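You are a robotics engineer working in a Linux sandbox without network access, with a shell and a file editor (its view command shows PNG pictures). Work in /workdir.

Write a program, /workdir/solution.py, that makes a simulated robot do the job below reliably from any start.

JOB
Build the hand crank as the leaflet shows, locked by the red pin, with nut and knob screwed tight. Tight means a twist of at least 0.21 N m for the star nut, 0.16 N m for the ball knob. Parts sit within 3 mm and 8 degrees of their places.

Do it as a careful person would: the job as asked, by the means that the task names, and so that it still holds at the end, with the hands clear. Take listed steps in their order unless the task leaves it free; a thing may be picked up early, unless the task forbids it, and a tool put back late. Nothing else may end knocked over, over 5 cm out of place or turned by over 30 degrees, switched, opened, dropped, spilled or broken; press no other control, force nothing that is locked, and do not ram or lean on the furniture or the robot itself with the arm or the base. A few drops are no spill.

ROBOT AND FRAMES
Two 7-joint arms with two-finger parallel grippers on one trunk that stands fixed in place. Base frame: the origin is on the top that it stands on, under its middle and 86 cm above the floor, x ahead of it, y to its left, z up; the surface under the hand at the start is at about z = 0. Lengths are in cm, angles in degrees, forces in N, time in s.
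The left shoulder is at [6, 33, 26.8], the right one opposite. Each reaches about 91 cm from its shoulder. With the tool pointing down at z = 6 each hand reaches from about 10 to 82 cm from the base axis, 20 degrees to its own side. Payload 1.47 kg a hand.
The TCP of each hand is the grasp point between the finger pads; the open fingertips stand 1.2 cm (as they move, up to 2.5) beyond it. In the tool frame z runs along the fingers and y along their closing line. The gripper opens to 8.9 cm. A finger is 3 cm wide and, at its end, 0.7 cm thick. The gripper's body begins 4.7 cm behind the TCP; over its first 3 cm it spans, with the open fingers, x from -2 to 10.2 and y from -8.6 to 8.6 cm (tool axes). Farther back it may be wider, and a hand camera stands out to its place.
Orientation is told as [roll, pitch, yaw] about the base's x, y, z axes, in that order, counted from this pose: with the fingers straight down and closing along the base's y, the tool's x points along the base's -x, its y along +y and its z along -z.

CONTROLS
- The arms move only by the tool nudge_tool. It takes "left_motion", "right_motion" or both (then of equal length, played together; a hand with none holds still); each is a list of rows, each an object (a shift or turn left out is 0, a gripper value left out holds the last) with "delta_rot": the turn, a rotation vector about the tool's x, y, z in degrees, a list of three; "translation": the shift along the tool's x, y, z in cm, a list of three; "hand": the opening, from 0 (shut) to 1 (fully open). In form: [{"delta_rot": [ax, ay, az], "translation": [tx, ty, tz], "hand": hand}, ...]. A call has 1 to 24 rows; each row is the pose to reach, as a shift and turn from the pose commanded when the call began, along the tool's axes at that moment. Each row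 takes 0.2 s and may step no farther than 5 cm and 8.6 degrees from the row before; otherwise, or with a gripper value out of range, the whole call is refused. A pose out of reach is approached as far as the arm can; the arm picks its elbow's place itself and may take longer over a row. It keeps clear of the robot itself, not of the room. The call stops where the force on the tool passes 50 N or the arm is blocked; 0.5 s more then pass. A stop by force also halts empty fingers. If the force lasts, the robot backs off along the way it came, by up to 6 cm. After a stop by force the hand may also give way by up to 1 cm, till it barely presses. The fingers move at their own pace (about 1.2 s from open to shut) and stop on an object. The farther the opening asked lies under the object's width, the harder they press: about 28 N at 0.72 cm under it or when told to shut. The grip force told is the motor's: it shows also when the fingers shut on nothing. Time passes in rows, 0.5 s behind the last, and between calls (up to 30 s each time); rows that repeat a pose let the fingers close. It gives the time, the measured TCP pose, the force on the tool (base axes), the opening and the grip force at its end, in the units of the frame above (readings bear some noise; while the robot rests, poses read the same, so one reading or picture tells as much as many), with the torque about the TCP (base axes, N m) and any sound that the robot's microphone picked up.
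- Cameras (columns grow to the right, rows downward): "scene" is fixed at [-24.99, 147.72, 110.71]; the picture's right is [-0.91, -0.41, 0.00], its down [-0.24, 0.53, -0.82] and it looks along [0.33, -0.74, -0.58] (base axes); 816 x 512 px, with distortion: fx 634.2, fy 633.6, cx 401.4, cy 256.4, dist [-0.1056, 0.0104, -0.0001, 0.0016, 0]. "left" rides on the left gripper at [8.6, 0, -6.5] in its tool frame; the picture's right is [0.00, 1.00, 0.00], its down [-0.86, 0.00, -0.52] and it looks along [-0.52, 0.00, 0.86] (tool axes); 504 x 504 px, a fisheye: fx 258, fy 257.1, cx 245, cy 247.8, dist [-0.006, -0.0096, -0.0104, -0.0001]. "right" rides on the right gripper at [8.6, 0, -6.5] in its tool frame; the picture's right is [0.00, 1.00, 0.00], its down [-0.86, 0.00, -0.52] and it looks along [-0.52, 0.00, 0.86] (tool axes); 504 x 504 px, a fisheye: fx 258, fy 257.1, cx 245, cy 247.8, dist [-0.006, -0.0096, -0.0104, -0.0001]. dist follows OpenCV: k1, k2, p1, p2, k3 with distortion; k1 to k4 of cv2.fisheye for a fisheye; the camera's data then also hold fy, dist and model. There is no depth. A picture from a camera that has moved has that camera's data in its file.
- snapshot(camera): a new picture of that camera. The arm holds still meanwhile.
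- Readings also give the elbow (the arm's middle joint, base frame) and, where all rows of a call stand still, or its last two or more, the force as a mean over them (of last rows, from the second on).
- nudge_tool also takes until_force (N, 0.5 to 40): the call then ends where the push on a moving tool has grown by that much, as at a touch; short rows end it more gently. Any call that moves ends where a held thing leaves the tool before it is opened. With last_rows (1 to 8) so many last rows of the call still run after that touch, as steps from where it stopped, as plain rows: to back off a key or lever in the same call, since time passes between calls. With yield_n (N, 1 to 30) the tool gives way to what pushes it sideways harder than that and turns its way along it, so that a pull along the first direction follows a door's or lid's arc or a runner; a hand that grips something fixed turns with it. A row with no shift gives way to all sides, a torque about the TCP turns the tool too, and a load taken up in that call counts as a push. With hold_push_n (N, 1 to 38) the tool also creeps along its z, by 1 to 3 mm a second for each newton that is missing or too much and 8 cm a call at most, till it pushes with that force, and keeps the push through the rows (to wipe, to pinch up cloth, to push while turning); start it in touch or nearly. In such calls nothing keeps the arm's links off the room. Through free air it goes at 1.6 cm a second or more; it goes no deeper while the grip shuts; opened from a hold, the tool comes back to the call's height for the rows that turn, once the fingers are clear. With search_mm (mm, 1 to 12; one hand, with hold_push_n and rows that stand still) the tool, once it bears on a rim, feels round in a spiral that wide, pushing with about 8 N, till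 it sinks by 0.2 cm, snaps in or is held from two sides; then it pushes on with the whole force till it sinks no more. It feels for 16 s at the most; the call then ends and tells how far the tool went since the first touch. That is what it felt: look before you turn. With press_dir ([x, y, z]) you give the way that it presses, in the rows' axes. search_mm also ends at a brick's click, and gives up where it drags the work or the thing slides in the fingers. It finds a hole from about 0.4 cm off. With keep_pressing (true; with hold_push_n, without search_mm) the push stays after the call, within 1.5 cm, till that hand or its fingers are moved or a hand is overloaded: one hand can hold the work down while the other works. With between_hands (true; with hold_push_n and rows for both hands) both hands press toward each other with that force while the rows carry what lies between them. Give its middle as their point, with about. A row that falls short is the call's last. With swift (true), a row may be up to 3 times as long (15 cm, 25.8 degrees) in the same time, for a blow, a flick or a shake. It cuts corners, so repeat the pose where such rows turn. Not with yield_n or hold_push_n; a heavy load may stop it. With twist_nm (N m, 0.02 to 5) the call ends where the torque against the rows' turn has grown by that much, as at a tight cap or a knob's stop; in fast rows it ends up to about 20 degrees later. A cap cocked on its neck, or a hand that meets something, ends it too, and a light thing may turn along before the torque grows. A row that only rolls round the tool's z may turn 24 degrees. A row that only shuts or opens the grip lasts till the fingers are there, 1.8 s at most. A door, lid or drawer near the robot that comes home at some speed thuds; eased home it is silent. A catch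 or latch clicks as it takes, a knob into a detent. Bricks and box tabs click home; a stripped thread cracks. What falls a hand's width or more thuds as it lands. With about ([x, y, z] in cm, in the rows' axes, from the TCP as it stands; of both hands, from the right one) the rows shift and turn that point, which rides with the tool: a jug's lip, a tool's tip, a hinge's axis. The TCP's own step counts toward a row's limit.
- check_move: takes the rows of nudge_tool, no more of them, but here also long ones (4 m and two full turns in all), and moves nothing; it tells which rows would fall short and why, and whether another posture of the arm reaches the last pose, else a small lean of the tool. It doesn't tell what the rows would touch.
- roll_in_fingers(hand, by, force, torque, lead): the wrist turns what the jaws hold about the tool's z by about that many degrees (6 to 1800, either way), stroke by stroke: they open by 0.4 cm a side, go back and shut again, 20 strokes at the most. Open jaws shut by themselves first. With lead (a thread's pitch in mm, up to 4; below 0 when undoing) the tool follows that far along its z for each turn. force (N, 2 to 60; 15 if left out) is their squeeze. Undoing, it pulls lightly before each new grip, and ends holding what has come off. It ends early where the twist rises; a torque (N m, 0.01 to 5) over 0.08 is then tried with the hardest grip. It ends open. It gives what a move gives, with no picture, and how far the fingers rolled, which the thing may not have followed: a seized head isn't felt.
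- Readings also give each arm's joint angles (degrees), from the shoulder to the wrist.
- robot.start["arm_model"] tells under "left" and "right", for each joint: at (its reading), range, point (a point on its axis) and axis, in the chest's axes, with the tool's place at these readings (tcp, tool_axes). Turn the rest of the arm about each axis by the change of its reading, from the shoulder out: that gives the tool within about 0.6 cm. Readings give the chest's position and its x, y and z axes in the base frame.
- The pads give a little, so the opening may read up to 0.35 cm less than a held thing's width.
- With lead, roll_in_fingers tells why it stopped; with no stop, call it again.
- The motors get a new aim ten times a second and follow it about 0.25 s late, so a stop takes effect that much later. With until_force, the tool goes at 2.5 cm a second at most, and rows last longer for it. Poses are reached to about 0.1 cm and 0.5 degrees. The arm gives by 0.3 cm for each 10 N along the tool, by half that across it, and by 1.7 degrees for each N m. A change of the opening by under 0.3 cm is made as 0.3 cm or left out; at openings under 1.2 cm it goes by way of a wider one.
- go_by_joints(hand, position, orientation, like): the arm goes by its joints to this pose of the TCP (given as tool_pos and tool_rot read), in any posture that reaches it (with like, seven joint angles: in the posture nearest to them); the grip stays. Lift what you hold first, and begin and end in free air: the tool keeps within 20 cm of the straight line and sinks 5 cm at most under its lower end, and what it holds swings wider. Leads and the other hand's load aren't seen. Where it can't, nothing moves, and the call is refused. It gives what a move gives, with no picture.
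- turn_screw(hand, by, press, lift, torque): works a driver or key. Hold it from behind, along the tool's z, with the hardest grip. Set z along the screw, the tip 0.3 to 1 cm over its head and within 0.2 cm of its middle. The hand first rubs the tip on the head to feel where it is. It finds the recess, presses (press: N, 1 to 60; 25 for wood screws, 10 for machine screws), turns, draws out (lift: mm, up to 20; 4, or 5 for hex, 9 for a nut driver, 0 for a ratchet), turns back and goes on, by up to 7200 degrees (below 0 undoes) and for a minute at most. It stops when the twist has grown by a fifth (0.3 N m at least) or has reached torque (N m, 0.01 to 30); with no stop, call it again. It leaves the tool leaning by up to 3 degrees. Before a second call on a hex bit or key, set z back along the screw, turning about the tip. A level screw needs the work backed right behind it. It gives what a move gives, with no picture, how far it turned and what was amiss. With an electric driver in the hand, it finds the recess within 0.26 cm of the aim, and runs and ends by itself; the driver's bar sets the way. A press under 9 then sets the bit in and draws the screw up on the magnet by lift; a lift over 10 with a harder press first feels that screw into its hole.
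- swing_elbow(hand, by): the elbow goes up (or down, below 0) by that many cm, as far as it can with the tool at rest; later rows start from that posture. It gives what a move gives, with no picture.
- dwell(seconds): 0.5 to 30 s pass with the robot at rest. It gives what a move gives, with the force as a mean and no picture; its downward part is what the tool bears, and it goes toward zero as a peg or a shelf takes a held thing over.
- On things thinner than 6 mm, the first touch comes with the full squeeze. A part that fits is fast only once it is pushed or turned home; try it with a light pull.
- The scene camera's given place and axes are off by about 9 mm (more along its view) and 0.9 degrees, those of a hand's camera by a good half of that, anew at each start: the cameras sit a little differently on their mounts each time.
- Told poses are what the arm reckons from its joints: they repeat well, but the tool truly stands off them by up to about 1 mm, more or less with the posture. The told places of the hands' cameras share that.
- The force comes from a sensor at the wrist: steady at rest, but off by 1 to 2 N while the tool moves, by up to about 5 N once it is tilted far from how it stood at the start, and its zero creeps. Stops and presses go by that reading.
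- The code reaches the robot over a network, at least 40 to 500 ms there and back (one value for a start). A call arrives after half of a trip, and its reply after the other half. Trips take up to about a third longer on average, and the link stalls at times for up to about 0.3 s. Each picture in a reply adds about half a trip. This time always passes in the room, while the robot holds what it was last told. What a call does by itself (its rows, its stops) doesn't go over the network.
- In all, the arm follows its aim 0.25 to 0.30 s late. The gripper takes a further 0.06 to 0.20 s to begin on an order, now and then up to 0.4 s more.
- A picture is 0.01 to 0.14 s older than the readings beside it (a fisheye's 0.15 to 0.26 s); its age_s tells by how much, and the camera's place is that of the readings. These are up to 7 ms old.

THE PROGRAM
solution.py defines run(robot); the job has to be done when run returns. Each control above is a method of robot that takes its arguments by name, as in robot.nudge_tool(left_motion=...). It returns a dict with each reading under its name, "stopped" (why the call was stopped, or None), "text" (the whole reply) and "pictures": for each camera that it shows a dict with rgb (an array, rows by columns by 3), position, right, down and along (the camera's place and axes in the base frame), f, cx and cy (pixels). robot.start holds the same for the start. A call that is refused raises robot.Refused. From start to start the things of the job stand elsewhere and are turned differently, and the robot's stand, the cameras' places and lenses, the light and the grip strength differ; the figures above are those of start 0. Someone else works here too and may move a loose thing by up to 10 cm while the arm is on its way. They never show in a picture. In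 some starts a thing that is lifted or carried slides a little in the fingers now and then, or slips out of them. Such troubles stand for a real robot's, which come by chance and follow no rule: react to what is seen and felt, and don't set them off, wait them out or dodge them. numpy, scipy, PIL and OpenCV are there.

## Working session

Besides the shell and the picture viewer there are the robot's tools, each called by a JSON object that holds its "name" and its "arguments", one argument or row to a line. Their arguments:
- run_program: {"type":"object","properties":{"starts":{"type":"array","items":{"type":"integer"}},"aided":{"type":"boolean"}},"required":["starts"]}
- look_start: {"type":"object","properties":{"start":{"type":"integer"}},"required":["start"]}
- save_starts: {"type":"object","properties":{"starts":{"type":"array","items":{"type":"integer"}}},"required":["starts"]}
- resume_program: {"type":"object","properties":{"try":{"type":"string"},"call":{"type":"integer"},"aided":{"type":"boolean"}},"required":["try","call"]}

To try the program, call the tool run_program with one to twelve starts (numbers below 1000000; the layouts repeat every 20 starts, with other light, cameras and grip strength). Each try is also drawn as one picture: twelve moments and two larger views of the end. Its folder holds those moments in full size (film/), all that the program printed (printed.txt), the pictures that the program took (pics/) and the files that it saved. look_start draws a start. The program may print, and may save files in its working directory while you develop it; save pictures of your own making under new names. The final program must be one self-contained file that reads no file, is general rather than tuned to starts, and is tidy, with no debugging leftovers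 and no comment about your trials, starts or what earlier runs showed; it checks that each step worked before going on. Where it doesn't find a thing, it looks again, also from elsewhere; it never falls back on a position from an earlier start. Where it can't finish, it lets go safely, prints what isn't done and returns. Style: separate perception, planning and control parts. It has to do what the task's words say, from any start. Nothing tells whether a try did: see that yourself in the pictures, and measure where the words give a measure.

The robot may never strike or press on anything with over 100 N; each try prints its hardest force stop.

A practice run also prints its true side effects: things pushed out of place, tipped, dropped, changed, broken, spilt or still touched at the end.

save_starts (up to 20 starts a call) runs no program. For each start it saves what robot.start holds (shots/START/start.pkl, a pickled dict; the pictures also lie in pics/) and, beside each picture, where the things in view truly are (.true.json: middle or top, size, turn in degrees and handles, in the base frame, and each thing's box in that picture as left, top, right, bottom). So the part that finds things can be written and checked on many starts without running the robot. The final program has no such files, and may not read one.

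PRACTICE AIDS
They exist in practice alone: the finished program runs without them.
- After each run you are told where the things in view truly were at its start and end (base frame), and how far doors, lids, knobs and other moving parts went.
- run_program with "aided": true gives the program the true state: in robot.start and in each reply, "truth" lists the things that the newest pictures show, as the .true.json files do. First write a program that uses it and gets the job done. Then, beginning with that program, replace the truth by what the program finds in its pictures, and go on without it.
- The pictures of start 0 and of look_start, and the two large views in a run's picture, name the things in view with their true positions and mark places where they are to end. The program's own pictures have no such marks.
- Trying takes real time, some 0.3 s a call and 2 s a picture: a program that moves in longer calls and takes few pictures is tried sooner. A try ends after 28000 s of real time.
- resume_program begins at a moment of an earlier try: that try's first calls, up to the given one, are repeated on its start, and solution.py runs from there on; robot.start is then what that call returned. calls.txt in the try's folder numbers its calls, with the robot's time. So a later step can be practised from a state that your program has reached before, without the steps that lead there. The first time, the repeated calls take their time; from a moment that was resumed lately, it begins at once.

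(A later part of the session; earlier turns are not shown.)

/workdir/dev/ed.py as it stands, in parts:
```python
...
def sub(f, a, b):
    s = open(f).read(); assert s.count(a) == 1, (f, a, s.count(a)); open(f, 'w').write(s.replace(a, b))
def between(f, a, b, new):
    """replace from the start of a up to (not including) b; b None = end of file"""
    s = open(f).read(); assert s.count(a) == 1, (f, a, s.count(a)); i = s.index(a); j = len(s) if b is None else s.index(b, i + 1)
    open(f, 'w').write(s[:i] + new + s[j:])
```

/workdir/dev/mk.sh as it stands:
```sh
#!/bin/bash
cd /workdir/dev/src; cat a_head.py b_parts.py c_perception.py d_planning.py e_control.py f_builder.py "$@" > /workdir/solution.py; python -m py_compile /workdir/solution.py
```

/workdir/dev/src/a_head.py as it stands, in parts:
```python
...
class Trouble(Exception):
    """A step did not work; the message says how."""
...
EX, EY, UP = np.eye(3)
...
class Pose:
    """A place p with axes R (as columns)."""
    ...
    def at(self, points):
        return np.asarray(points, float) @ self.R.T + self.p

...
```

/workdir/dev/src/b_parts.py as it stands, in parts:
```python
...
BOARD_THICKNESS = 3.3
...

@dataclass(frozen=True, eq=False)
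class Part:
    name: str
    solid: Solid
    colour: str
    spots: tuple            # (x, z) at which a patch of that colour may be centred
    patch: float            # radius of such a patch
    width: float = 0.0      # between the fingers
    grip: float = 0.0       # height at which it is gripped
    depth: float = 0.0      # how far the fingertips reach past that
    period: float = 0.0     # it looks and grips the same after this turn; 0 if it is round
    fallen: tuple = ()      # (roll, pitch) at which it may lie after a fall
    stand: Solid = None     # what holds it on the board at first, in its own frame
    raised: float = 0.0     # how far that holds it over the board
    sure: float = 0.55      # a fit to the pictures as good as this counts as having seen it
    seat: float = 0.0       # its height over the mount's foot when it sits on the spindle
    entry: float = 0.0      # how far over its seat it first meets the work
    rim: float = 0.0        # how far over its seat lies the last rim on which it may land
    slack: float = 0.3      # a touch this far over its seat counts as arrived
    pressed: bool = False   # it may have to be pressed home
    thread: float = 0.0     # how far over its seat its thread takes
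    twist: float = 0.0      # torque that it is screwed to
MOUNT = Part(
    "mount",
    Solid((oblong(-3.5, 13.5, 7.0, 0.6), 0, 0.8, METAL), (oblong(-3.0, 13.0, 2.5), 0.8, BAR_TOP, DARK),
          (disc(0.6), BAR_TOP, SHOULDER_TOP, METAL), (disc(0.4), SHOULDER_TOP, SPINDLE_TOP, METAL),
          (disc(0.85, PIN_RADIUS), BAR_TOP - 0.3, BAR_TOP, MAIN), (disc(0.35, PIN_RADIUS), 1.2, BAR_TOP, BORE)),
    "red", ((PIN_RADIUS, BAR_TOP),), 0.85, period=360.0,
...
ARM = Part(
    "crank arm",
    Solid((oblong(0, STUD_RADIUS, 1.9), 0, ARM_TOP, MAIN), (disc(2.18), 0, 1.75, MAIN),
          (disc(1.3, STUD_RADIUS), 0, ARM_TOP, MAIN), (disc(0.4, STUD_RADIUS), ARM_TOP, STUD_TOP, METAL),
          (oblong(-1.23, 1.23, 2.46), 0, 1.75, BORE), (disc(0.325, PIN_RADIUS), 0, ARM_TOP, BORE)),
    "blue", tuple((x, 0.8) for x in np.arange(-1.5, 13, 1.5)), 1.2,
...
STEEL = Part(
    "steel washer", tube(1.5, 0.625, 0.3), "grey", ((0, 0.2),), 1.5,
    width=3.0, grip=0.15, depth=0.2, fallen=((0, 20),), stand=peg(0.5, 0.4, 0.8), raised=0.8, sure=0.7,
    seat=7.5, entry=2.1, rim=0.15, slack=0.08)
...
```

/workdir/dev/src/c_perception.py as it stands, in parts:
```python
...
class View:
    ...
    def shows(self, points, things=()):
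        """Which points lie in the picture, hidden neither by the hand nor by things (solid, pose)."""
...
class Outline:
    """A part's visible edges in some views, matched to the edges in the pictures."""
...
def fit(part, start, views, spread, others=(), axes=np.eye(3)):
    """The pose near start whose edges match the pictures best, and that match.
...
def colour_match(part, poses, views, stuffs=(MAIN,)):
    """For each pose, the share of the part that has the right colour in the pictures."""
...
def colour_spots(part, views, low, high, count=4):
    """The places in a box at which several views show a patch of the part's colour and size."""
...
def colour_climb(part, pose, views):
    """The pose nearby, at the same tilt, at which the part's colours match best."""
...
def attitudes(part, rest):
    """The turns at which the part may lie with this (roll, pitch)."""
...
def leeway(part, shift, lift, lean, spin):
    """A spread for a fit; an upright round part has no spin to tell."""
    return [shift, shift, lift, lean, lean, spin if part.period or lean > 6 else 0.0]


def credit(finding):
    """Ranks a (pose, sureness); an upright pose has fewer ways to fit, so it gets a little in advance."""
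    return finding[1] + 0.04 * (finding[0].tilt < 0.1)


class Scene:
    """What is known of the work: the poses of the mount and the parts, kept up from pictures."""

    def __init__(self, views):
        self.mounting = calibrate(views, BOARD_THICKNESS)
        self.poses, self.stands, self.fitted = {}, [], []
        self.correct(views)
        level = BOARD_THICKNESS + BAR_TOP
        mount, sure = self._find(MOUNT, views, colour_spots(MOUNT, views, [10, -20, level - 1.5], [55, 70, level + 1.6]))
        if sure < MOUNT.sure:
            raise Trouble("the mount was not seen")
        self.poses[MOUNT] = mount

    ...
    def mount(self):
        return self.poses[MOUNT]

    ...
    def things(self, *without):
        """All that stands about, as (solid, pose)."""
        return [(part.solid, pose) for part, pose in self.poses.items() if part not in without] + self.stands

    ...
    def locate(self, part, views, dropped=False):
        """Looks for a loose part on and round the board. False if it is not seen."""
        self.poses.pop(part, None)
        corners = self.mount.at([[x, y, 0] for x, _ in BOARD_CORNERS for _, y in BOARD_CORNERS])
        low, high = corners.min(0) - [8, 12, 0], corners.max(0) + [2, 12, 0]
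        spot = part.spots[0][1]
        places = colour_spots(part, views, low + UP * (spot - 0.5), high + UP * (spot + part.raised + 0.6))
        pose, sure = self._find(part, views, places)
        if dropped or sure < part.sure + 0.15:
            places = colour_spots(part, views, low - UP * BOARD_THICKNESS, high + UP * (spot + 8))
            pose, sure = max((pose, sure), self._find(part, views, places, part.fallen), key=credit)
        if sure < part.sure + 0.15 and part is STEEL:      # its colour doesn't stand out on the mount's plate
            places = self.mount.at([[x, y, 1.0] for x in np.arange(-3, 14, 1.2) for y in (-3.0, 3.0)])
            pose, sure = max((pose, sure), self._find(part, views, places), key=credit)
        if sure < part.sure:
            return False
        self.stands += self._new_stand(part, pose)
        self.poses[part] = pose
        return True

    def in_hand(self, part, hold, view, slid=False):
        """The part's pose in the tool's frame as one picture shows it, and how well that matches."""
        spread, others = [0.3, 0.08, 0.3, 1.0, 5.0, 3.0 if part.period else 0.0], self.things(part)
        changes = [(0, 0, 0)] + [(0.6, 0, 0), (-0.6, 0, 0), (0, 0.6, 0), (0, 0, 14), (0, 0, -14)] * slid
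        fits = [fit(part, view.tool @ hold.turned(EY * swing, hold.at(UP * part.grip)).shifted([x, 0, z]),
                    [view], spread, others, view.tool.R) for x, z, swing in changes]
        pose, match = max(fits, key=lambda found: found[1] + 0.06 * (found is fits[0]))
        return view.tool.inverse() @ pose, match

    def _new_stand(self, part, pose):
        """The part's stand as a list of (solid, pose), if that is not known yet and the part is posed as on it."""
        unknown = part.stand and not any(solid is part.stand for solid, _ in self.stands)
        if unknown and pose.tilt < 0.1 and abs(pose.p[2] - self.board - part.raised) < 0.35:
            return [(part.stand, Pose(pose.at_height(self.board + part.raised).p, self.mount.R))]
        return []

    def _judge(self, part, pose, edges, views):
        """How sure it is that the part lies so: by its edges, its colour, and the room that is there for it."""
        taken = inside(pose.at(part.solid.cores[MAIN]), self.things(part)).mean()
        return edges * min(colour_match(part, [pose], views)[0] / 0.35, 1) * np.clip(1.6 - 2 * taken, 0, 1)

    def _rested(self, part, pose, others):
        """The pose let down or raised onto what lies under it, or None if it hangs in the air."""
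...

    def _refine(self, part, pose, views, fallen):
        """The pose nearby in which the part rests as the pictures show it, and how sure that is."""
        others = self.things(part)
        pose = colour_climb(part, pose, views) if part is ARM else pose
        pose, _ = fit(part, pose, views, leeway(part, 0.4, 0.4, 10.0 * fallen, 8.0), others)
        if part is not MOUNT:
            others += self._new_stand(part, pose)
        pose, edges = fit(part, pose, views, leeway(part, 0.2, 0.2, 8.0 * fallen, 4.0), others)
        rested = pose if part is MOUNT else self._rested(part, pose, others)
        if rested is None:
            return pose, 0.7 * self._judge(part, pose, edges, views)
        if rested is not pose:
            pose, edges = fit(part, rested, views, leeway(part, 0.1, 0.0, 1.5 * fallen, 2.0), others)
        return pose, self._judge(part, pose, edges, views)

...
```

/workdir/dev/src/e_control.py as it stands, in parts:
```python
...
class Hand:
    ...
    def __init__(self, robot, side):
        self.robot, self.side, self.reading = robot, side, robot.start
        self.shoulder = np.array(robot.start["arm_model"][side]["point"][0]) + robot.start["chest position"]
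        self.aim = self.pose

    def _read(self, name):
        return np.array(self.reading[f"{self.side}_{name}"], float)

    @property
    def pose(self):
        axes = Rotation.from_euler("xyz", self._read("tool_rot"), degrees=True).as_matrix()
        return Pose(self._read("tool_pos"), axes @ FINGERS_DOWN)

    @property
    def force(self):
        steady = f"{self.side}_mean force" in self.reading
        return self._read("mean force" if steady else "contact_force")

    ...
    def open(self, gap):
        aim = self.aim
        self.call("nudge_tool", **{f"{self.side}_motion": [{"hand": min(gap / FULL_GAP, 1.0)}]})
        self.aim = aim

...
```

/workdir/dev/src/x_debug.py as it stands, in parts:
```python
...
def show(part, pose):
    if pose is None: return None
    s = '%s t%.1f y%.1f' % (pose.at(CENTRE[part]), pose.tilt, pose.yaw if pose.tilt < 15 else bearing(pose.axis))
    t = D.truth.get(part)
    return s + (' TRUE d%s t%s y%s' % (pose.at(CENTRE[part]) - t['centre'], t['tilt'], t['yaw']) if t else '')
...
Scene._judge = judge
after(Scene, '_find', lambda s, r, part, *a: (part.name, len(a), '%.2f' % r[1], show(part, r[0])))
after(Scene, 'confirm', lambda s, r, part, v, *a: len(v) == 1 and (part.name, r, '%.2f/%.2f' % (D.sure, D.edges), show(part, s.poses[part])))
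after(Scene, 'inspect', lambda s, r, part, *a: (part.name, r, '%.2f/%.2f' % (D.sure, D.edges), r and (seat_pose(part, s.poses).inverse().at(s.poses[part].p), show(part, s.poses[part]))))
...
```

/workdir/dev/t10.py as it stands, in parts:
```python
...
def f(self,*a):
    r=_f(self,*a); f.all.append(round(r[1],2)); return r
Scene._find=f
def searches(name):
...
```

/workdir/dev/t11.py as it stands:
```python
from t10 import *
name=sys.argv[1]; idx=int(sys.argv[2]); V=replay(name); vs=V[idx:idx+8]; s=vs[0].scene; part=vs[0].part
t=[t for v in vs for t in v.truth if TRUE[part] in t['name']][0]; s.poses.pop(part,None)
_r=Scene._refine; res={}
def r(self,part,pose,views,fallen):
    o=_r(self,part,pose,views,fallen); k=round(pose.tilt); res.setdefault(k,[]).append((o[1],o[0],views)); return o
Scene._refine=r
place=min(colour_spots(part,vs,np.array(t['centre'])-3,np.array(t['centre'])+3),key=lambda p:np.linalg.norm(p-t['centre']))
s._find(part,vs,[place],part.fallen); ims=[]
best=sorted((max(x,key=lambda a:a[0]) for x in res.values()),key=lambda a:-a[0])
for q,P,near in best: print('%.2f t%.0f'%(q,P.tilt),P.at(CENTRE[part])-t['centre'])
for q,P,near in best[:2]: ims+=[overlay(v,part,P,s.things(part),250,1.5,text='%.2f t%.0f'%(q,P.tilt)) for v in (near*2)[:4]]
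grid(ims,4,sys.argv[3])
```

View /workdir/v/a.png

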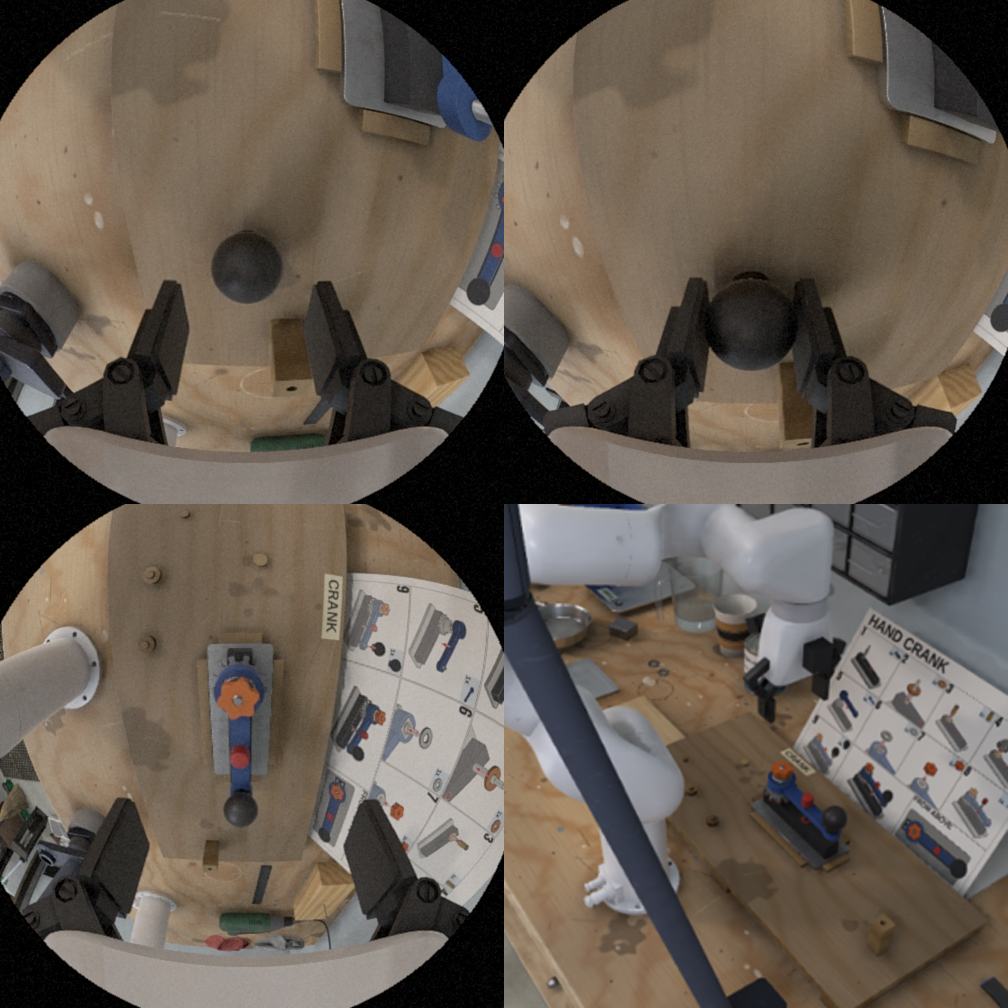

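```bash
cd /workdir/dev; sed -i 's/^Scene._find=f$/Scene._find=f; f.all=[]/' t10.py; python t11.py 041_start10 138 /tmp/1.png && python t11.py 041_start10 88 /tmp/2.png && python -c "
from PIL import Image; import numpy as np
Image.fromarray(np.vstack([np.array(Image.open('/tmp/%d.png'%i)) for i in (1,2)])).save('/workdir/v/b.png')"
```

```text
0.88 t178 [0.05 0.   0.08]
0.85 t0 [0.08 0.07 0.  ]
0.61 t39 [0.32 0.21 0.42]
0.50 t85 [0.6  0.23 0.82]
0.55 t114 [-0.03  0.12  0.23]
0.42 t0 [ 0.04 -0.11  0.05]
0.38 t52 [-0.13  0.16  0.95]
0.34 t170 [-0.43  0.17  0.27]
```

View /workdir/v/b.png

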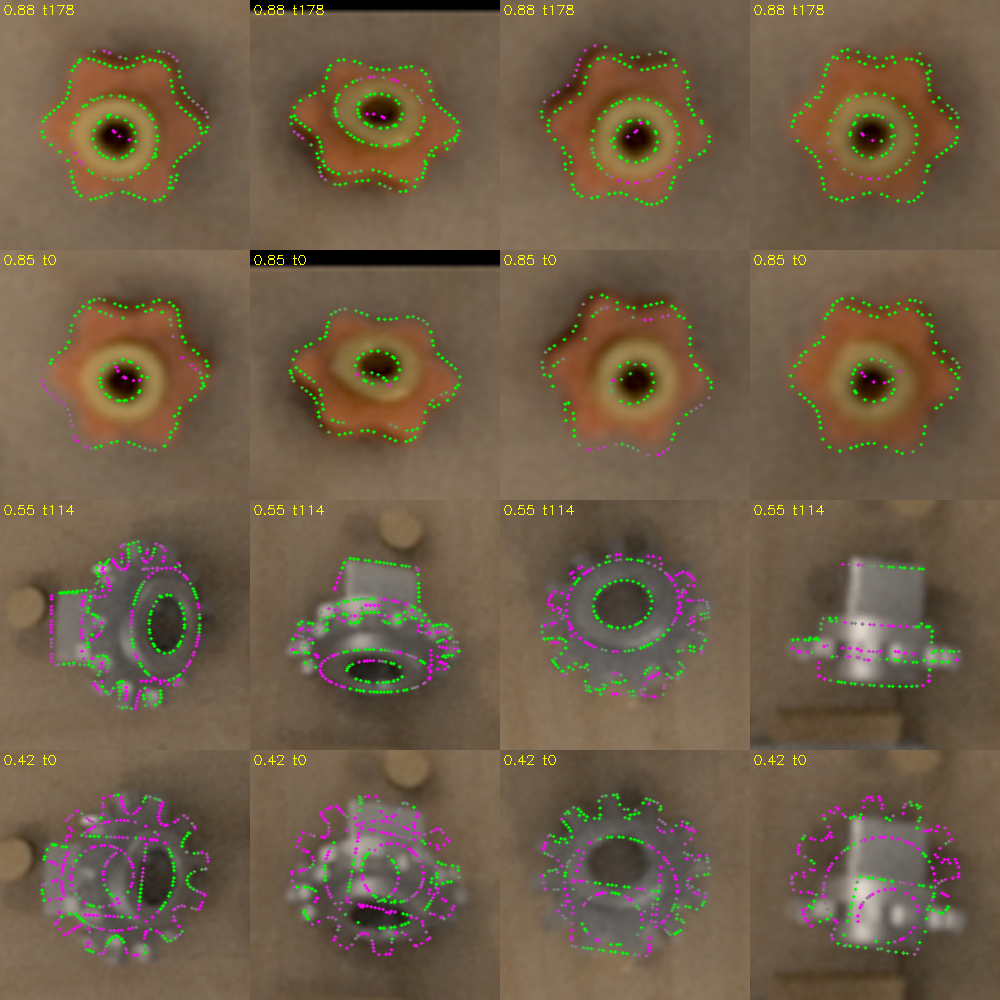

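```bash
cd /workdir/dev; python - <<'EOF'
from ed import *
B, C, P, E, F = 'b_parts.py', 'c_perception.py', 'd_planning.py', 'e_control.py', 'f_builder.py'
between(C, 'def credit(finding):', 'class Scene:', '''@dataclass
class Finding:
    """A pose in which a part may lie."""
    pose: Pose = None
    sure: float = 0.0
    edges: int = 0          # how many samples of its edges the pictures show

    @property
    def upright(self):
        return self.pose is not None and self.pose.tilt < 0.1

    def rank(self):
        """For a choice between places. An upright pose has fewer ways to fit, so it gets a little in advance."""
        return self.sure + 0.04 * self.upright

    def evidence(self):
        """For a choice between attitudes at one place, where the one that explains more edges wins."""
        return (self.rank() - 0.4) * self.edges


''')
between(C, '        pose, sure = self._find(part, views, places)\n', '    def in_hand', '''        best = self._find(part, views, places)
        if dropped or best.sure < part.sure + 0.15:
            places = colour_spots(part, views, low - UP * BOARD_THICKNESS, high + UP * (spot + 8)) + places
            best = self._find(part, views, places, part.fallen)
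        if best.sure < part.sure + 0.15 and part is STEEL:      # its colour doesn't stand out on the mount's plate
            places = self.mount.at([[x, y, 1.0] for x in np.arange(-3, 14, 1.2) for y in (-3.0, 3.0)])
            best = max(best, self._find(part, views, places), key=Finding.rank)
        if best.sure < part.sure:
            return False
        self.stands += self._new_stand(part, best.pose)
        self.poses[part] = best.pose
        return True

''')
between(C, '    def _refine(self, part, pose, views, fallen):', None, '''    def _refine(self, part, pose, views):
        """The Finding nearby in which the part rests as the pictures show it."""
        others, fallen = self.things(part), pose.tilt > 0.1
        pose, _ = fit(part, pose, views, leeway(part, 0.4, 0.4, 10.0 * fallen, 8.0), others)
        if part is not MOUNT:
            others += self._new_stand(part, pose)
        pose, edges = fit(part, pose, views, leeway(part, 0.2, 0.2, 8.0 * fallen, 4.0), others)
        rested = pose if part is MOUNT else self._rested(part, pose, others)
        if rested is None:
            edges *= 0.7
        elif rested is not pose:
            pose, edges = fit(part, rested, views, leeway(part, 0.1, 0.0, 1.5 * fallen, 2.0), others)
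        count = sum(len(points) for _, points, _ in Outline(part, pose, views, others).samples)
        return Finding(pose, self._judge(part, pose, edges, views), count)

    def _find_at(self, part, views, place, fallen):
        """The best Finding with a patch of the part's colour at this place, upright or fallen."""
        found = []
        for rest in [(0, 0), *fallen]:
            poses = [Pose(place - axes @ [x, 0, z], axes) for axes in attitudes(part, rest) for x, z in part.spots]
            ranking = np.argsort(-colour_match(part, poses, views, list(part.solid.cores)))
            for pose in [poses[index] for index in ranking[:6 if any(rest) else 3]]:
                found.append(self._refine(part, colour_climb(part, pose, views) if part is ARM else pose, views))
        best = max(found, key=Finding.evidence)
        return max(best, self._refine(part, best.pose, views), key=Finding.evidence)

    def _find(self, part, views, places, fallen=()):
        """The best Finding at any of the places."""
        found, tried = [Finding()], []
        for place in places:
            near = sorted((view for view in views if view.shows(place[None])[0]),
                          key=lambda view: np.linalg.norm(view.camera.p - place))[:4]
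            if len(near) > 1 and all(np.linalg.norm(place - other) > 0.8 for other in tried):
                found.append(self._find_at(part, near, place, fallen))
                tried.append(place)
                if found[-1].sure > 0.8:
                    tried.extend(found[-1].pose.at(part.solid.skin))
        return max(found, key=Finding.rank)
''')
between(C, '        mount, sure = self._find(MOUNT', '    @property\n    def mount', '''        mount = self._find(MOUNT, views, colour_spots(MOUNT, views, [10, -20, level - 1.5], [55, 70, level + 1.6]))
        if mount.sure < MOUNT.sure:
            raise Trouble("the mount was not seen")
        self.poses[MOUNT] = mount.pose

''')
sub('x_debug.py', "'%.2f' % r[1], show(part, r[0])))\nafter(Scene, 'confirm'", "'%.2f' % r.sure, show(part, r.pose)))\nafter(Scene, 'confirm'")
sub('../t10.py', 'round(r[1],2)', 'round(r.sure,2)')
sub('../t11.py', '''def r(self,part,pose,views,fallen):
    o=_r(self,part,pose,views,fallen); k=round(pose.tilt); res.setdefault(k,[]).append((o[1],o[0],views)); return o''', '''def r(self,part,pose,views):
    o=_r(self,part,pose,views); k=round(o.pose.tilt/30); res.setdefault(k,[]).append((o.evidence(),o.pose,views)); return o''')
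EOF
./mk.sh x_debug.py x_drop.py; (python t10.py 041_start1 041_start3 041_start4 041_start7 > /tmp/a.txt 2>&1 &  python t10.py 041_start5 041_start10 > /tmp/b.txt 2>&1; wait); cat /tmp/a.txt /tmp/b.txt
```

```text
start1 12 bronze w true t0 True 0.97 0.97 t0 d[-0.06 -0.07  0.  ] 14s
start1 39 crank ar true t177 True 0.72 0.95 t176 d[-0.04 -0.    0.12] 38s
start1 51 crank ar true t177 True 0.76 0.96 t176 d[-0.01 -0.07  0.17] 50s
start1 63 crank ar true t90 True 0.33 0.9 t90 d[-0.05 -0.    0.03] 21s
start1 75 crank ar true t0 True 0.96 0.96 t0 d[-0.04 -0.08  0.05] 19s
start1 92 steel wa true t18 True 0.77 1.0 t20 d[-0.06 -0.04  0.15] 13s
start3 12 bronze w true t0 True 1.0 1.0 t0 d[0.02 0.09 0.  ] 15s
start3 23 bronze w true t0 True 1.0 1.0 t0 d[0.05 0.07 0.  ] 13s
start3 40 brass bu true t90 True 0.42 0.82 t90 d[-0.02 -0.01  0.02] 17s
start4 27 crank ar true t12 True 0.72 0.9 t11 d[0.02 0.1  0.06] 43s
start7 12 bronze w true t180 True 0.99 0.99 t0 d[-0.04 -0.06  0.01] 7s
start7 29 brass bu true t90 True 0.48 0.85 t88 d[ 0.05 -0.08  0.06] 8s
start5 12 bronze w true t180 True 0.96 0.99 t0 d[0.11 0.06 0.27] 11s
start5 29 brass bu true t103 True 0.82 0.93 t77 d[-0.02  0.03  0.1 ] 15s
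start5 56 steel wa true t0 True 0.99 0.99 t0 d[ 0.02 -0.01  0.07] 12s
start10 12 bronze w true t0 True 1.0 1.0 t0 d[-0.02  0.08 -0.01] 11s
start10 29 brass bu true t56 True 0.38 0.93 t58 d[ 0.1  -0.   -0.05] 13s
start10 76 sprocket true t0 True 0.79 0.79 t0 d[-0.04  0.02  0.05] 53s
start10 88 sprocket true t121 True 0.42 0.55 t113 d[-0.02  0.14  0.26] 52s
start10 113 steel wa true t180 True 0.77 0.8 0.78 t0 d[-0.03  0.09  0.05] 24s
start10 127 star nut true t180 True 0.79 0.93 t179 d[0.1  0.07 0.06] 24s
start10 138 star nut true t180 True 0.84 0.89 t178 d[0.05 0.   0.08] 21s
```

```bash
cd /workdir/dev; ls; cat mk.sh; wc -l src/*; cat src/a_head.py src/b_parts.py
```

```text
ba.py
c7.npy
cal_027_start7.pkl
cal_028_start0.pkl
cal_028_start2.pkl
cal_028_start3.pkl
cal_028_start9.pkl
e1.py
e2.py
e3.py
e4.py
e5.py
e6.py
e7.py
ed.py
lib0.py
lib1.py
meas.py
mk.sh
pl.py
rl.py
src
t1.py
t10.py
t11.py
t2.py
t3.py
t4.py
t5.py
t6.py
t7.py
t8.py
t9.py
vw.py
#!/bin/bash
cd /workdir/dev/src; cat a_head.py b_parts.py c_perception.py d_planning.py e_control.py f_builder.py "$@" > /workdir/solution.py; python -m py_compile /workdir/solution.py
  106 src/a_head.py
  291 src/b_parts.py
  501 src/c_perception.py
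  221 src/d_planning.py
  219 src/e_control.py
  339 src/f_builder.py
  131 src/x_aided.py
   76 src/x_debug.py
   26 src/x_drop.py
   25 src/x_exp.py
   18 src/x_probe.py
 1953 total
"""Builds the hand crank on its mount with the left arm.

Lengths are in cm, angles in degrees, forces in N and torques in N m.
"""
import functools
import itertools
import math
from dataclasses import dataclass

import cv2
import numpy as np
from scipy.optimize import least_squares
from scipy.spatial.transform import Rotation


class Trouble(Exception):
    """A step did not work; the message says how."""


class Slipped(Trouble):
    """The held part left the fingers."""


# =============================================================================
# Geometry
# =============================================================================

EX, EY, UP = np.eye(3)


def turn(vector):
    """The rotation matrix of a rotation vector in degrees."""
    return Rotation.from_rotvec(np.asarray(vector, float), degrees=True).as_matrix()


def turn_vector(matrix):
    return Rotation.from_matrix(matrix).as_rotvec(degrees=True)


def unit(vectors):
    vectors = np.asarray(vectors, float)
    return vectors / (np.linalg.norm(vectors, axis=-1, keepdims=True) + 1e-12)


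def flat(vector):
    return np.array([vector[0], vector[1], 0.0])


def bearing(vector):
    return math.degrees(math.atan2(vector[1], vector[0]))


def wrap(angle, period=360.0):
    return (angle + period / 2) % period - period / 2


def angle_between(a, b):
    return math.degrees(math.acos(np.clip(unit(a) @ unit(b), -1, 1)))


def align(a, b):
    """The smallest rotation that takes direction a to direction b."""
    return turn(unit(np.cross(a, b)) * angle_between(a, b))


class Pose:
    """A place p with axes R (as columns)."""

    def __init__(self, p=(0, 0, 0), R=np.eye(3)):
        self.p, self.R = np.array(p, float), np.array(R, float)

    @staticmethod
    def upright(p, yaw=0.0):
        return Pose(p, turn(UP * yaw))

    def __matmul__(self, other):
        return Pose(self.p + self.R @ other.p, self.R @ other.R)

    def inverse(self):
        return Pose(-self.R.T @ self.p, self.R.T)

    def at(self, points):
        return np.asarray(points, float) @ self.R.T + self.p

    def shifted(self, offset):
        return Pose(self.p + offset, self.R)

    def at_height(self, z):
        return Pose([self.p[0], self.p[1], z], self.R)

    def turned(self, vector, pivot=None):
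        pivot = self.p if pivot is None else pivot
        return Pose(pivot + turn(vector) @ (self.p - pivot), turn(vector) @ self.R)

    @property
    def axis(self):
        return self.R[:, 2]

    @property
    def yaw(self):
        return bearing(self.R[:, 0])

    @property
    def tilt(self):
        return angle_between(self.axis, UP)


# =============================================================================
# The kit. A part's frame lies at the middle of its foot, with z up its bore.
# The x axis of the mount points from the spindle to the red hole, and that of
# the crank arm from the hub to the stud.
# =============================================================================

BOARD_THICKNESS = 3.3
BOARD_CORNERS = (-25.0, -15.5), (35.0, 11.5)            # in the mount's frame
BAR_TOP, SHOULDER_TOP, SPINDLE_TOP = 3.3, 7.65, 9.6     # over the mount's foot
PIN_RADIUS, STUD_RADIUS = 6.5, 12.5                     # from the spindle
SPROCKET_SHOULDER, ARM_TOP, STUD_TOP = 1.9, 1.2, 2.5    # over the part's foot
SPROCKET_HUB, SHANK = 1.8, 5.15                         # radius of that hub, length of the pin's shank
THREAD_PITCH = 0.125

BORE, MAIN, METAL, DARK = range(4)                      # what a layer of a solid is made of


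def rosette(radii, count, x=0.0):
    """An outline that runs through the radii count times round."""
    radii = np.tile(radii, count)
    angles = np.linspace(0, 2 * np.pi, len(radii), endpoint=False)
    return np.stack([x + radii * np.cos(angles), radii * np.sin(angles)], 1)


def disc(radius, x=0.0):
    return rosette([radius], 72, x)


def oblong(first, last, width, corner=0.05):
    rim = disc(corner)
    return rim + np.where(rim >= 0, [last - corner, width / 2 - corner], [first + corner, corner - width / 2])


class Solid:
    """A shape built of upright layers (outline, bottom, top, stuff) and at most one ball (height, radius).

    It is kept as voxels, as samples of its sharp edges and as samples of its curved walls.
    """

    CELL, SPACING, PROBE, BEVEL = 0.06, 0.12, 0.11, 0.03

    def __init__(self, *layers, ball=None):
        body = layers + tuple(self._slices(*ball) if ball else ())
        corners = np.vstack([np.c_[outline, np.full(len(outline), z)] for outline, *zs, _ in body for z in zs])
        self.low = corners.min(0) - 0.3
        self.cells = np.zeros(((corners.max(0) + 0.3 - self.low) / self.CELL).astype(int), np.uint8)
        for outline, bottom, top, stuff in body:
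            mask = np.zeros(self.cells.shape[:2], np.uint8)
            cv2.fillPoly(mask, [np.int32(((outline - self.low[:2]) / self.CELL - 0.5)[:, ::-1] * 16)], 1, shift=4)
            first, last = np.round((np.array([bottom, top]) - self.low[2]) / self.CELL).astype(int)
            self.cells[mask > 0, first:last] = stuff
        levels = sorted({z for _, *zs, _ in layers for z in zs})
        self.edges = np.vstack([self._edges(layer, z) for layer in layers for z in levels
                                if layer[1] <= z <= layer[2]])
        walls = [self._wall(layer) for layer in layers] + ([self._dome(*ball)] if ball else [])
        self.walls = np.vstack([wall[np.abs(wall[:, 1]).max(1) < 1 - 1e-9] for wall in walls])
        self.cores = {stuff: (np.random.default_rng(0).choice(np.argwhere(self.cells == stuff), 60) + 0.5)
                      * self.CELL + self.low for stuff in {layer[3] for layer in layers} - {BORE}}
        self.bulk = {stuff: math.sqrt((self.cells == stuff).sum()) for stuff in self.cores}
        self.centre = (np.argwhere(self.cells == MAIN).mean(0) + 0.5) * self.CELL + self.low
        tops = np.argwhere((self.cells[::6, ::6, :-1] != BORE) & (self.cells[::6, ::6, 1:] == BORE))
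        outside = np.vstack([rows[:, 0] for rows in [self.edges] + walls]
                            + [(tops * [6, 6, 1] + [0.5, 0.5, 1]) * self.CELL + self.low])
        self.skin = outside[np.unique(np.round(outside / 0.4), axis=0, return_index=True)[1]]
        self.reach = np.linalg.norm(self.skin - self.centre, axis=1).max()

    def stuff(self, points):
        index = np.clip(((points - self.low) / self.CELL).astype(int), 0, np.array(self.cells.shape) - 1)
        return self.cells[index[..., 0], index[..., 1], index[..., 2]]

    def _slices(self, height, radius):
        for z in np.arange(self.CELL / 2 - radius, radius, self.CELL):
            yield disc(math.sqrt(radius ** 2 - z ** 2)), height + z - self.CELL / 2, height + z + self.CELL / 2, MAIN

    def _trace(self, layer, z, spacing):
        """Evenly spaced points of a layer's outline, with their tangents and outward normals."""
        loop = np.vstack([layer[0], layer[0][:1]])
        run = np.r_[0, np.cumsum(np.linalg.norm(np.diff(loop, axis=0), axis=1))]
        count = max(int(run[-1] / spacing), 60)
        marks = (np.arange(count) + 0.3) * run[-1] / count
        points, ahead, behind = (np.stack([np.interp(marks + lead, run, column, period=run[-1]) for column in loop.T]
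                                          + [np.full(len(marks), z)], 1) for lead in (0, 0.04, -0.04))
        tangents = unit(ahead - behind)
        return points, tangents, np.cross(tangents, UP) * (-1 if layer[3] == BORE else 1)

    def _edges(self, layer, z):
        """Rows of (point, tangent, way out) where the solid has a convex edge or changes its colour."""
        points, tangents, normals = self._trace(layer, z, self.SPACING)
        ways = np.array([side * normals + lift * UP for side in (-1, 1) for lift in (-1, 1)])
        around = self.stuff(points + ways * self.PROBE)
        filled = (around != BORE).sum(0)
        mixed = around.max(0) != np.where(around == BORE, 255, around).min(0)
        keep = ((filled == 1) & (around[:2].max(0) != BORE)) | (mixed & (filled > 1) & (filled < 4))
        out = unit((ways * (around == BORE)[..., None]).sum(0))
        return np.stack([points - out * self.BEVEL * (filled == 1)[:, None], tangents, out], 1)[keep]

    def _wall(self, layer):
        """Rows of (point, normal) on the open sides of a layer."""
        points, _, normals = self._trace(layer, 0.0, self.SPACING * 0.8)
        heights = np.arange(layer[1] + 0.1, layer[2] - 0.05, self.SPACING * 1.5)
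        points, normals = np.vstack([points + UP * z for z in heights]), np.tile(normals, (len(heights), 1))
        keep = ((self.stuff(points + normals * self.PROBE) == BORE)
                & (self.stuff(points - normals * self.PROBE) != BORE))
        return np.stack([points, normals], 1)[keep]

    def _dome(self, height, radius):
        index = np.arange(1500)
        z, angle = 1 - (index + 0.5) / 750, index * 2.39996
        normals = np.stack([np.sqrt(1 - z * z) * np.cos(angle), np.sqrt(1 - z * z) * np.sin(angle), z], 1)
        points = UP * height + normals * radius
        return np.stack([points, normals], 1)[self.stuff(points + normals * self.PROBE) == BORE]

    def contours(self, eye):
        """Rows of (point, tangent, way out) of the edges and outlines that an eye may see."""
        points, normals = self.walls[:, 0], self.walls[:, 1]
        sight = unit(points - eye)
        limb = np.abs((sight * normals).sum(1)) < 0.06
        limbs = np.stack([points, unit(np.cross(normals, sight)), normals], 1)[limb]
        back = unit(eye - self.edges[:, 0])
        facing = np.maximum((back * self.edges[:, 2])[:, :2].sum(1), back[:, 2] * self.edges[:, 2, 2]) > -0.03
        edges = self.edges[facing]
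        edges[:, 2, 2] = np.copysign(edges[:, 2, 2], back[facing, 2])
        return np.vstack([edges, limbs])


def inside(points, things):
    """Which points lie within any of the things (solid, pose)."""
    taken = np.zeros(points.shape[:-1], bool)
    for solid, pose in things:
        taken |= solid.stuff(pose.inverse().at(points)) != BORE
    return taken


def tube(outer, inner, height):
    return Solid((disc(outer), 0, height, MAIN), (disc(inner), 0, height, BORE))


def peg(radius, top, step=0.0):
    """The peg over which a part stands on the board; that for a washer has a step that raises it."""
    return Solid((disc(radius), 0, top, MAIN), *[(disc(0.95), -step, 0, MAIN)] * (step > 0))


@dataclass(frozen=True, eq=False)
class Part:
    name: str
    solid: Solid
    colour: str
    spots: tuple            # (x, z) at which a patch of that colour may be centred
    patch: float            # radius of such a patch
    width: float = 0.0      # between the fingers
    grip: float = 0.0       # height at which it is gripped
    depth: float = 0.0      # how far the fingertips reach past that
    period: float = 0.0     # it looks and grips the same after this turn; 0 if it is round
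    fallen: tuple = ()      # (roll, pitch) at which it may lie after a fall
    stand: Solid = None     # what holds it on the board at first, in its own frame
    raised: float = 0.0     # how far that holds it over the board
    sure: float = 0.55      # a fit to the pictures as good as this counts as having seen it
    seat: float = 0.0       # its height over the mount's foot when it sits on the spindle
    entry: float = 0.0      # how far over its seat it first meets the work
    rim: float = 0.0        # how far over its seat lies the last rim on which it may land
    slack: float = 0.3      # a touch this far over its seat counts as arrived
    pressed: bool = False   # it may have to be pressed home
    thread: float = 0.0     # how far over its seat its thread takes
    twist: float = 0.0      # torque that it is screwed to


MOUNT = Part(
    "mount",
    Solid((oblong(-3.5, 13.5, 7.0, 0.6), 0, 0.8, METAL), (oblong(-3.0, 13.0, 2.5), 0.8, BAR_TOP, DARK),
          (disc(0.6), BAR_TOP, SHOULDER_TOP, METAL), (disc(0.4), SHOULDER_TOP, SPINDLE_TOP, METAL),
          (disc(0.85, PIN_RADIUS), BAR_TOP - 0.3, BAR_TOP, MAIN), (disc(0.35, PIN_RADIUS), 1.2, BAR_TOP, BORE)),
    "red", ((PIN_RADIUS, BAR_TOP),), 0.85, period=360.0,
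    stand=Solid((oblong(-4.6, 14.6, 9.2), 0, 0.6, MAIN), (oblong(-3.7, 13.7, 7.4), 0, 0.6, BORE)))
BRONZE = Part(
    "bronze washer", tube(1.7, 0.63, 0.4), "bronze", ((0, 0.3),), 1.7,
    width=3.4, grip=0.2, depth=0.4, fallen=((0, 20),), stand=peg(0.5, 0.4, 0.8), raised=0.8, sure=0.7,
    seat=3.3, entry=6.3, rim=4.35)
BUSHING = Part(
    "brass bushing", tube(0.9, 0.6, 3.8), "brass", ((0, 1.9),), 1.2,
    width=1.8, grip=2.7, depth=0.7, fallen=((0, 90), (0, 60)), stand=peg(0.45, 0.5),
    seat=3.7, entry=5.9, rim=3.95, pressed=True)
SPROCKET = Part(
    "sprocket",
    Solid((disc(SPROCKET_HUB), 0, SPROCKET_SHOULDER, MAIN),
          (rosette([2.05, 2.06, 2.08, 2.13, 2.2, 2.35] + [2.72] * 9 + [2.35, 2.2, 2.13, 2.08, 2.06], 12),
           0.85, 1.15, MAIN),
          (oblong(-1.2, 1.2, 2.4, 0.1), SPROCKET_SHOULDER, 3.7, MAIN), (disc(0.9), 0, 3.7, BORE)),
    "grey", ((0, 1.5),), 2.3, width=2.4, grip=2.8, depth=0.7, period=90.0, fallen=((0, 47), (0, 120), (0, 180)),
    stand=peg(0.68, 0.5), sure=0.5, seat=3.7, entry=5.9, rim=3.85, pressed=True)
ARM = Part(
    "crank arm",
    Solid((oblong(0, STUD_RADIUS, 1.9), 0, ARM_TOP, MAIN), (disc(2.18), 0, 1.75, MAIN),
          (disc(1.3, STUD_RADIUS), 0, ARM_TOP, MAIN), (disc(0.4, STUD_RADIUS), ARM_TOP, STUD_TOP, METAL),
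          (oblong(-1.23, 1.23, 2.46), 0, 1.75, BORE), (disc(0.325, PIN_RADIUS), 0, ARM_TOP, BORE)),
    "blue", tuple((x, 0.8) for x in np.arange(-1.5, 13, 1.5)), 1.2,
    width=4.4, grip=0.9, depth=0.75, period=360.0, fallen=((0, -15), (0, 15), (90, 4), (-90, 4), (180, -3)),
    seat=5.6, entry=4.0, rim=1.85, pressed=True)
STEEL = Part(
    "steel washer", tube(1.5, 0.625, 0.3), "grey", ((0, 0.2),), 1.5,
    width=3.0, grip=0.15, depth=0.2, fallen=((0, 20),), stand=peg(0.5, 0.4, 0.8), raised=0.8, sure=0.7,
    seat=7.5, entry=2.1, rim=0.15, slack=0.08)
NUT = Part(
    "star nut",
    Solid((disc(0.9), 0, 0.6, MAIN), (rosette([1.7, 1.66, 1.5, 1.38, 1.33, 1.38, 1.5, 1.66], 6), 0.6, 1.6, MAIN),
          (disc(0.42), 0, 1.6, BORE)),
    "orange", ((0, 1.1),), 1.5, width=3.12, grip=1.1, depth=0.7, period=60.0, fallen=((0, 46), (0, 90), (0, 180)),
    seat=7.8, entry=1.8, rim=1.2, thread=0.7, twist=0.34)
PIN = Part(
    "red pin", Solid((disc(0.3), 0, SHANK, METAL), (disc(0.88), SHANK, 6.75, MAIN)), "red", ((0, 6.0),), 0.95,
    width=1.8, grip=6.0, depth=0.6, fallen=((0, 85), (0, 180)),
    stand=Solid((oblong(-1.1, 1.1, 2.2), -0.2, 4.8, MAIN), (disc(0.4), 0, 4.8, BORE)), raised=0.2,
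    entry=SHANK, rim=1.9, pressed=True)
KNOB = Part(
    "ball knob", Solid((disc(1.1), 0, 1.0, MAIN), (disc(0.42), 0, 0.4, BORE), ball=(2.25, 1.9)),
    "black", ((0, 2.25),), 1.9, width=3.8, grip=2.25, depth=1.25, fallen=((0, 66), (0, 110)),
    entry=1.3, rim=1.1, thread=0.75, twist=0.27)

LEAFLET_ORDER = (BRONZE, BUSHING, SPROCKET, ARM, STEEL, NUT, PIN, KNOB)


def seat_pose(part, poses):
    """Where a part is to sit, given the poses of the mount and of the parts that are on it."""
    mount = poses[MOUNT]
    if part is KNOB:
        return poses[ARM] @ Pose([STUD_RADIUS, 0, ARM_TOP])
    if part is PIN:
        return Pose(poses[ARM].at([PIN_RADIUS, 0, ARM_TOP]) - UP * SHANK, mount.R)
    boss = wrap(poses[SPROCKET].yaw - mount.yaw, SPROCKET.period) if part is ARM else 0.0
    return mount @ Pose.upright(UP * part.seat, boss)


def floor_under(points, mount):
    """The height of the board, or beside it of the bench, under the points."""
    on_board = box_distance(mount.inverse().at(points)[..., :2], *BOARD_CORNERS) < 0
    return np.where(on_board, mount.p[2], mount.p[2] - BOARD_THICKNESS)


def room_behind(points, mount):
    """How far the points stay before the leaflet, which leans behind the board, and the cabinet over it."""
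    _, back, height = mount.inverse().at(points).T
    return np.where(height < 28, 13.0 + 0.5 * height, 16.5) - back


# The gripper, in the tool's frame.

FULL_GAP, FINGER_WIDTH = 8.9, 3.0
FINGERS_DOWN = np.diag([-1.0, 1.0, -1.0])
WRIST = np.array([0.0, 0.0, -28.0])
BODY_CORNERS = np.array([[x, y * side, z] for side in (-1, 1) for x, y, z in (
    (-3.7, 6, -4.7), (3.7, 6, -4.7), (-2, 8.6, -4.7), (10.4, 2.5, -4.7), (10.4, 2.5, -12),
    (-5, 5, -17), (5, 5, -17), (-6, 6, -34), (6, 6, -34))])


def tool_axes(yaw):
    return turn(UP * yaw) @ FINGERS_DOWN


def tool_yaw(axes):
    return bearing(axes[:, 1]) - 90.0


def finger_length(gap):
    """How far the fingertips stand beyond the TCP at this opening."""
    return math.sqrt(5.5 ** 2 - (gap / 2 - 0.9) ** 2) - 3.0


def finger_corners(gap):
    return np.array([[x * FINGER_WIDTH, side * (gap / 2 + y), finger_length(gap)]
                     for x in (-0.5, 0.5) for side in (-1, 1) for y in (0, 0.7)])


def box_distance(points, low, high):
    beyond = np.maximum(np.subtract(low, points), np.subtract(points, high))
    return np.linalg.norm(np.maximum(beyond, 0), axis=-1) + np.minimum(beyond.max(-1), 0)


def finger_distance(points, gap, tip_width=FINGER_WIDTH):
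    """How far points lie from the fingers, which grow wider and thicker towards the palm."""
    x, y, back = np.abs(points[..., 0]), np.abs(points[..., 1]) - gap / 2, finger_length(gap) - points[..., 2]
    half_width, thickness = np.clip(0.9 + 0.25 * back, tip_width / 2, 1.7), np.clip(0.3 + 0.55 * back, 0.7, 4.4)
    beyond = np.stack([x - half_width, np.maximum(-y, (y - thickness) * 0.88), np.maximum(-back, back - 11)], -1)
    return np.linalg.norm(np.maximum(beyond, 0), axis=-1) + np.minimum(beyond.max(-1), 0)


def palm_distance(points):
    return box_distance(points, [-3.7, -6.0, -30.0], [3.7, 6.0, -4.7])


def camera_distance(points):
    return box_distance(points, [0.0, -2.5, -12.0], [10.4, 2.5, -4.7])
```

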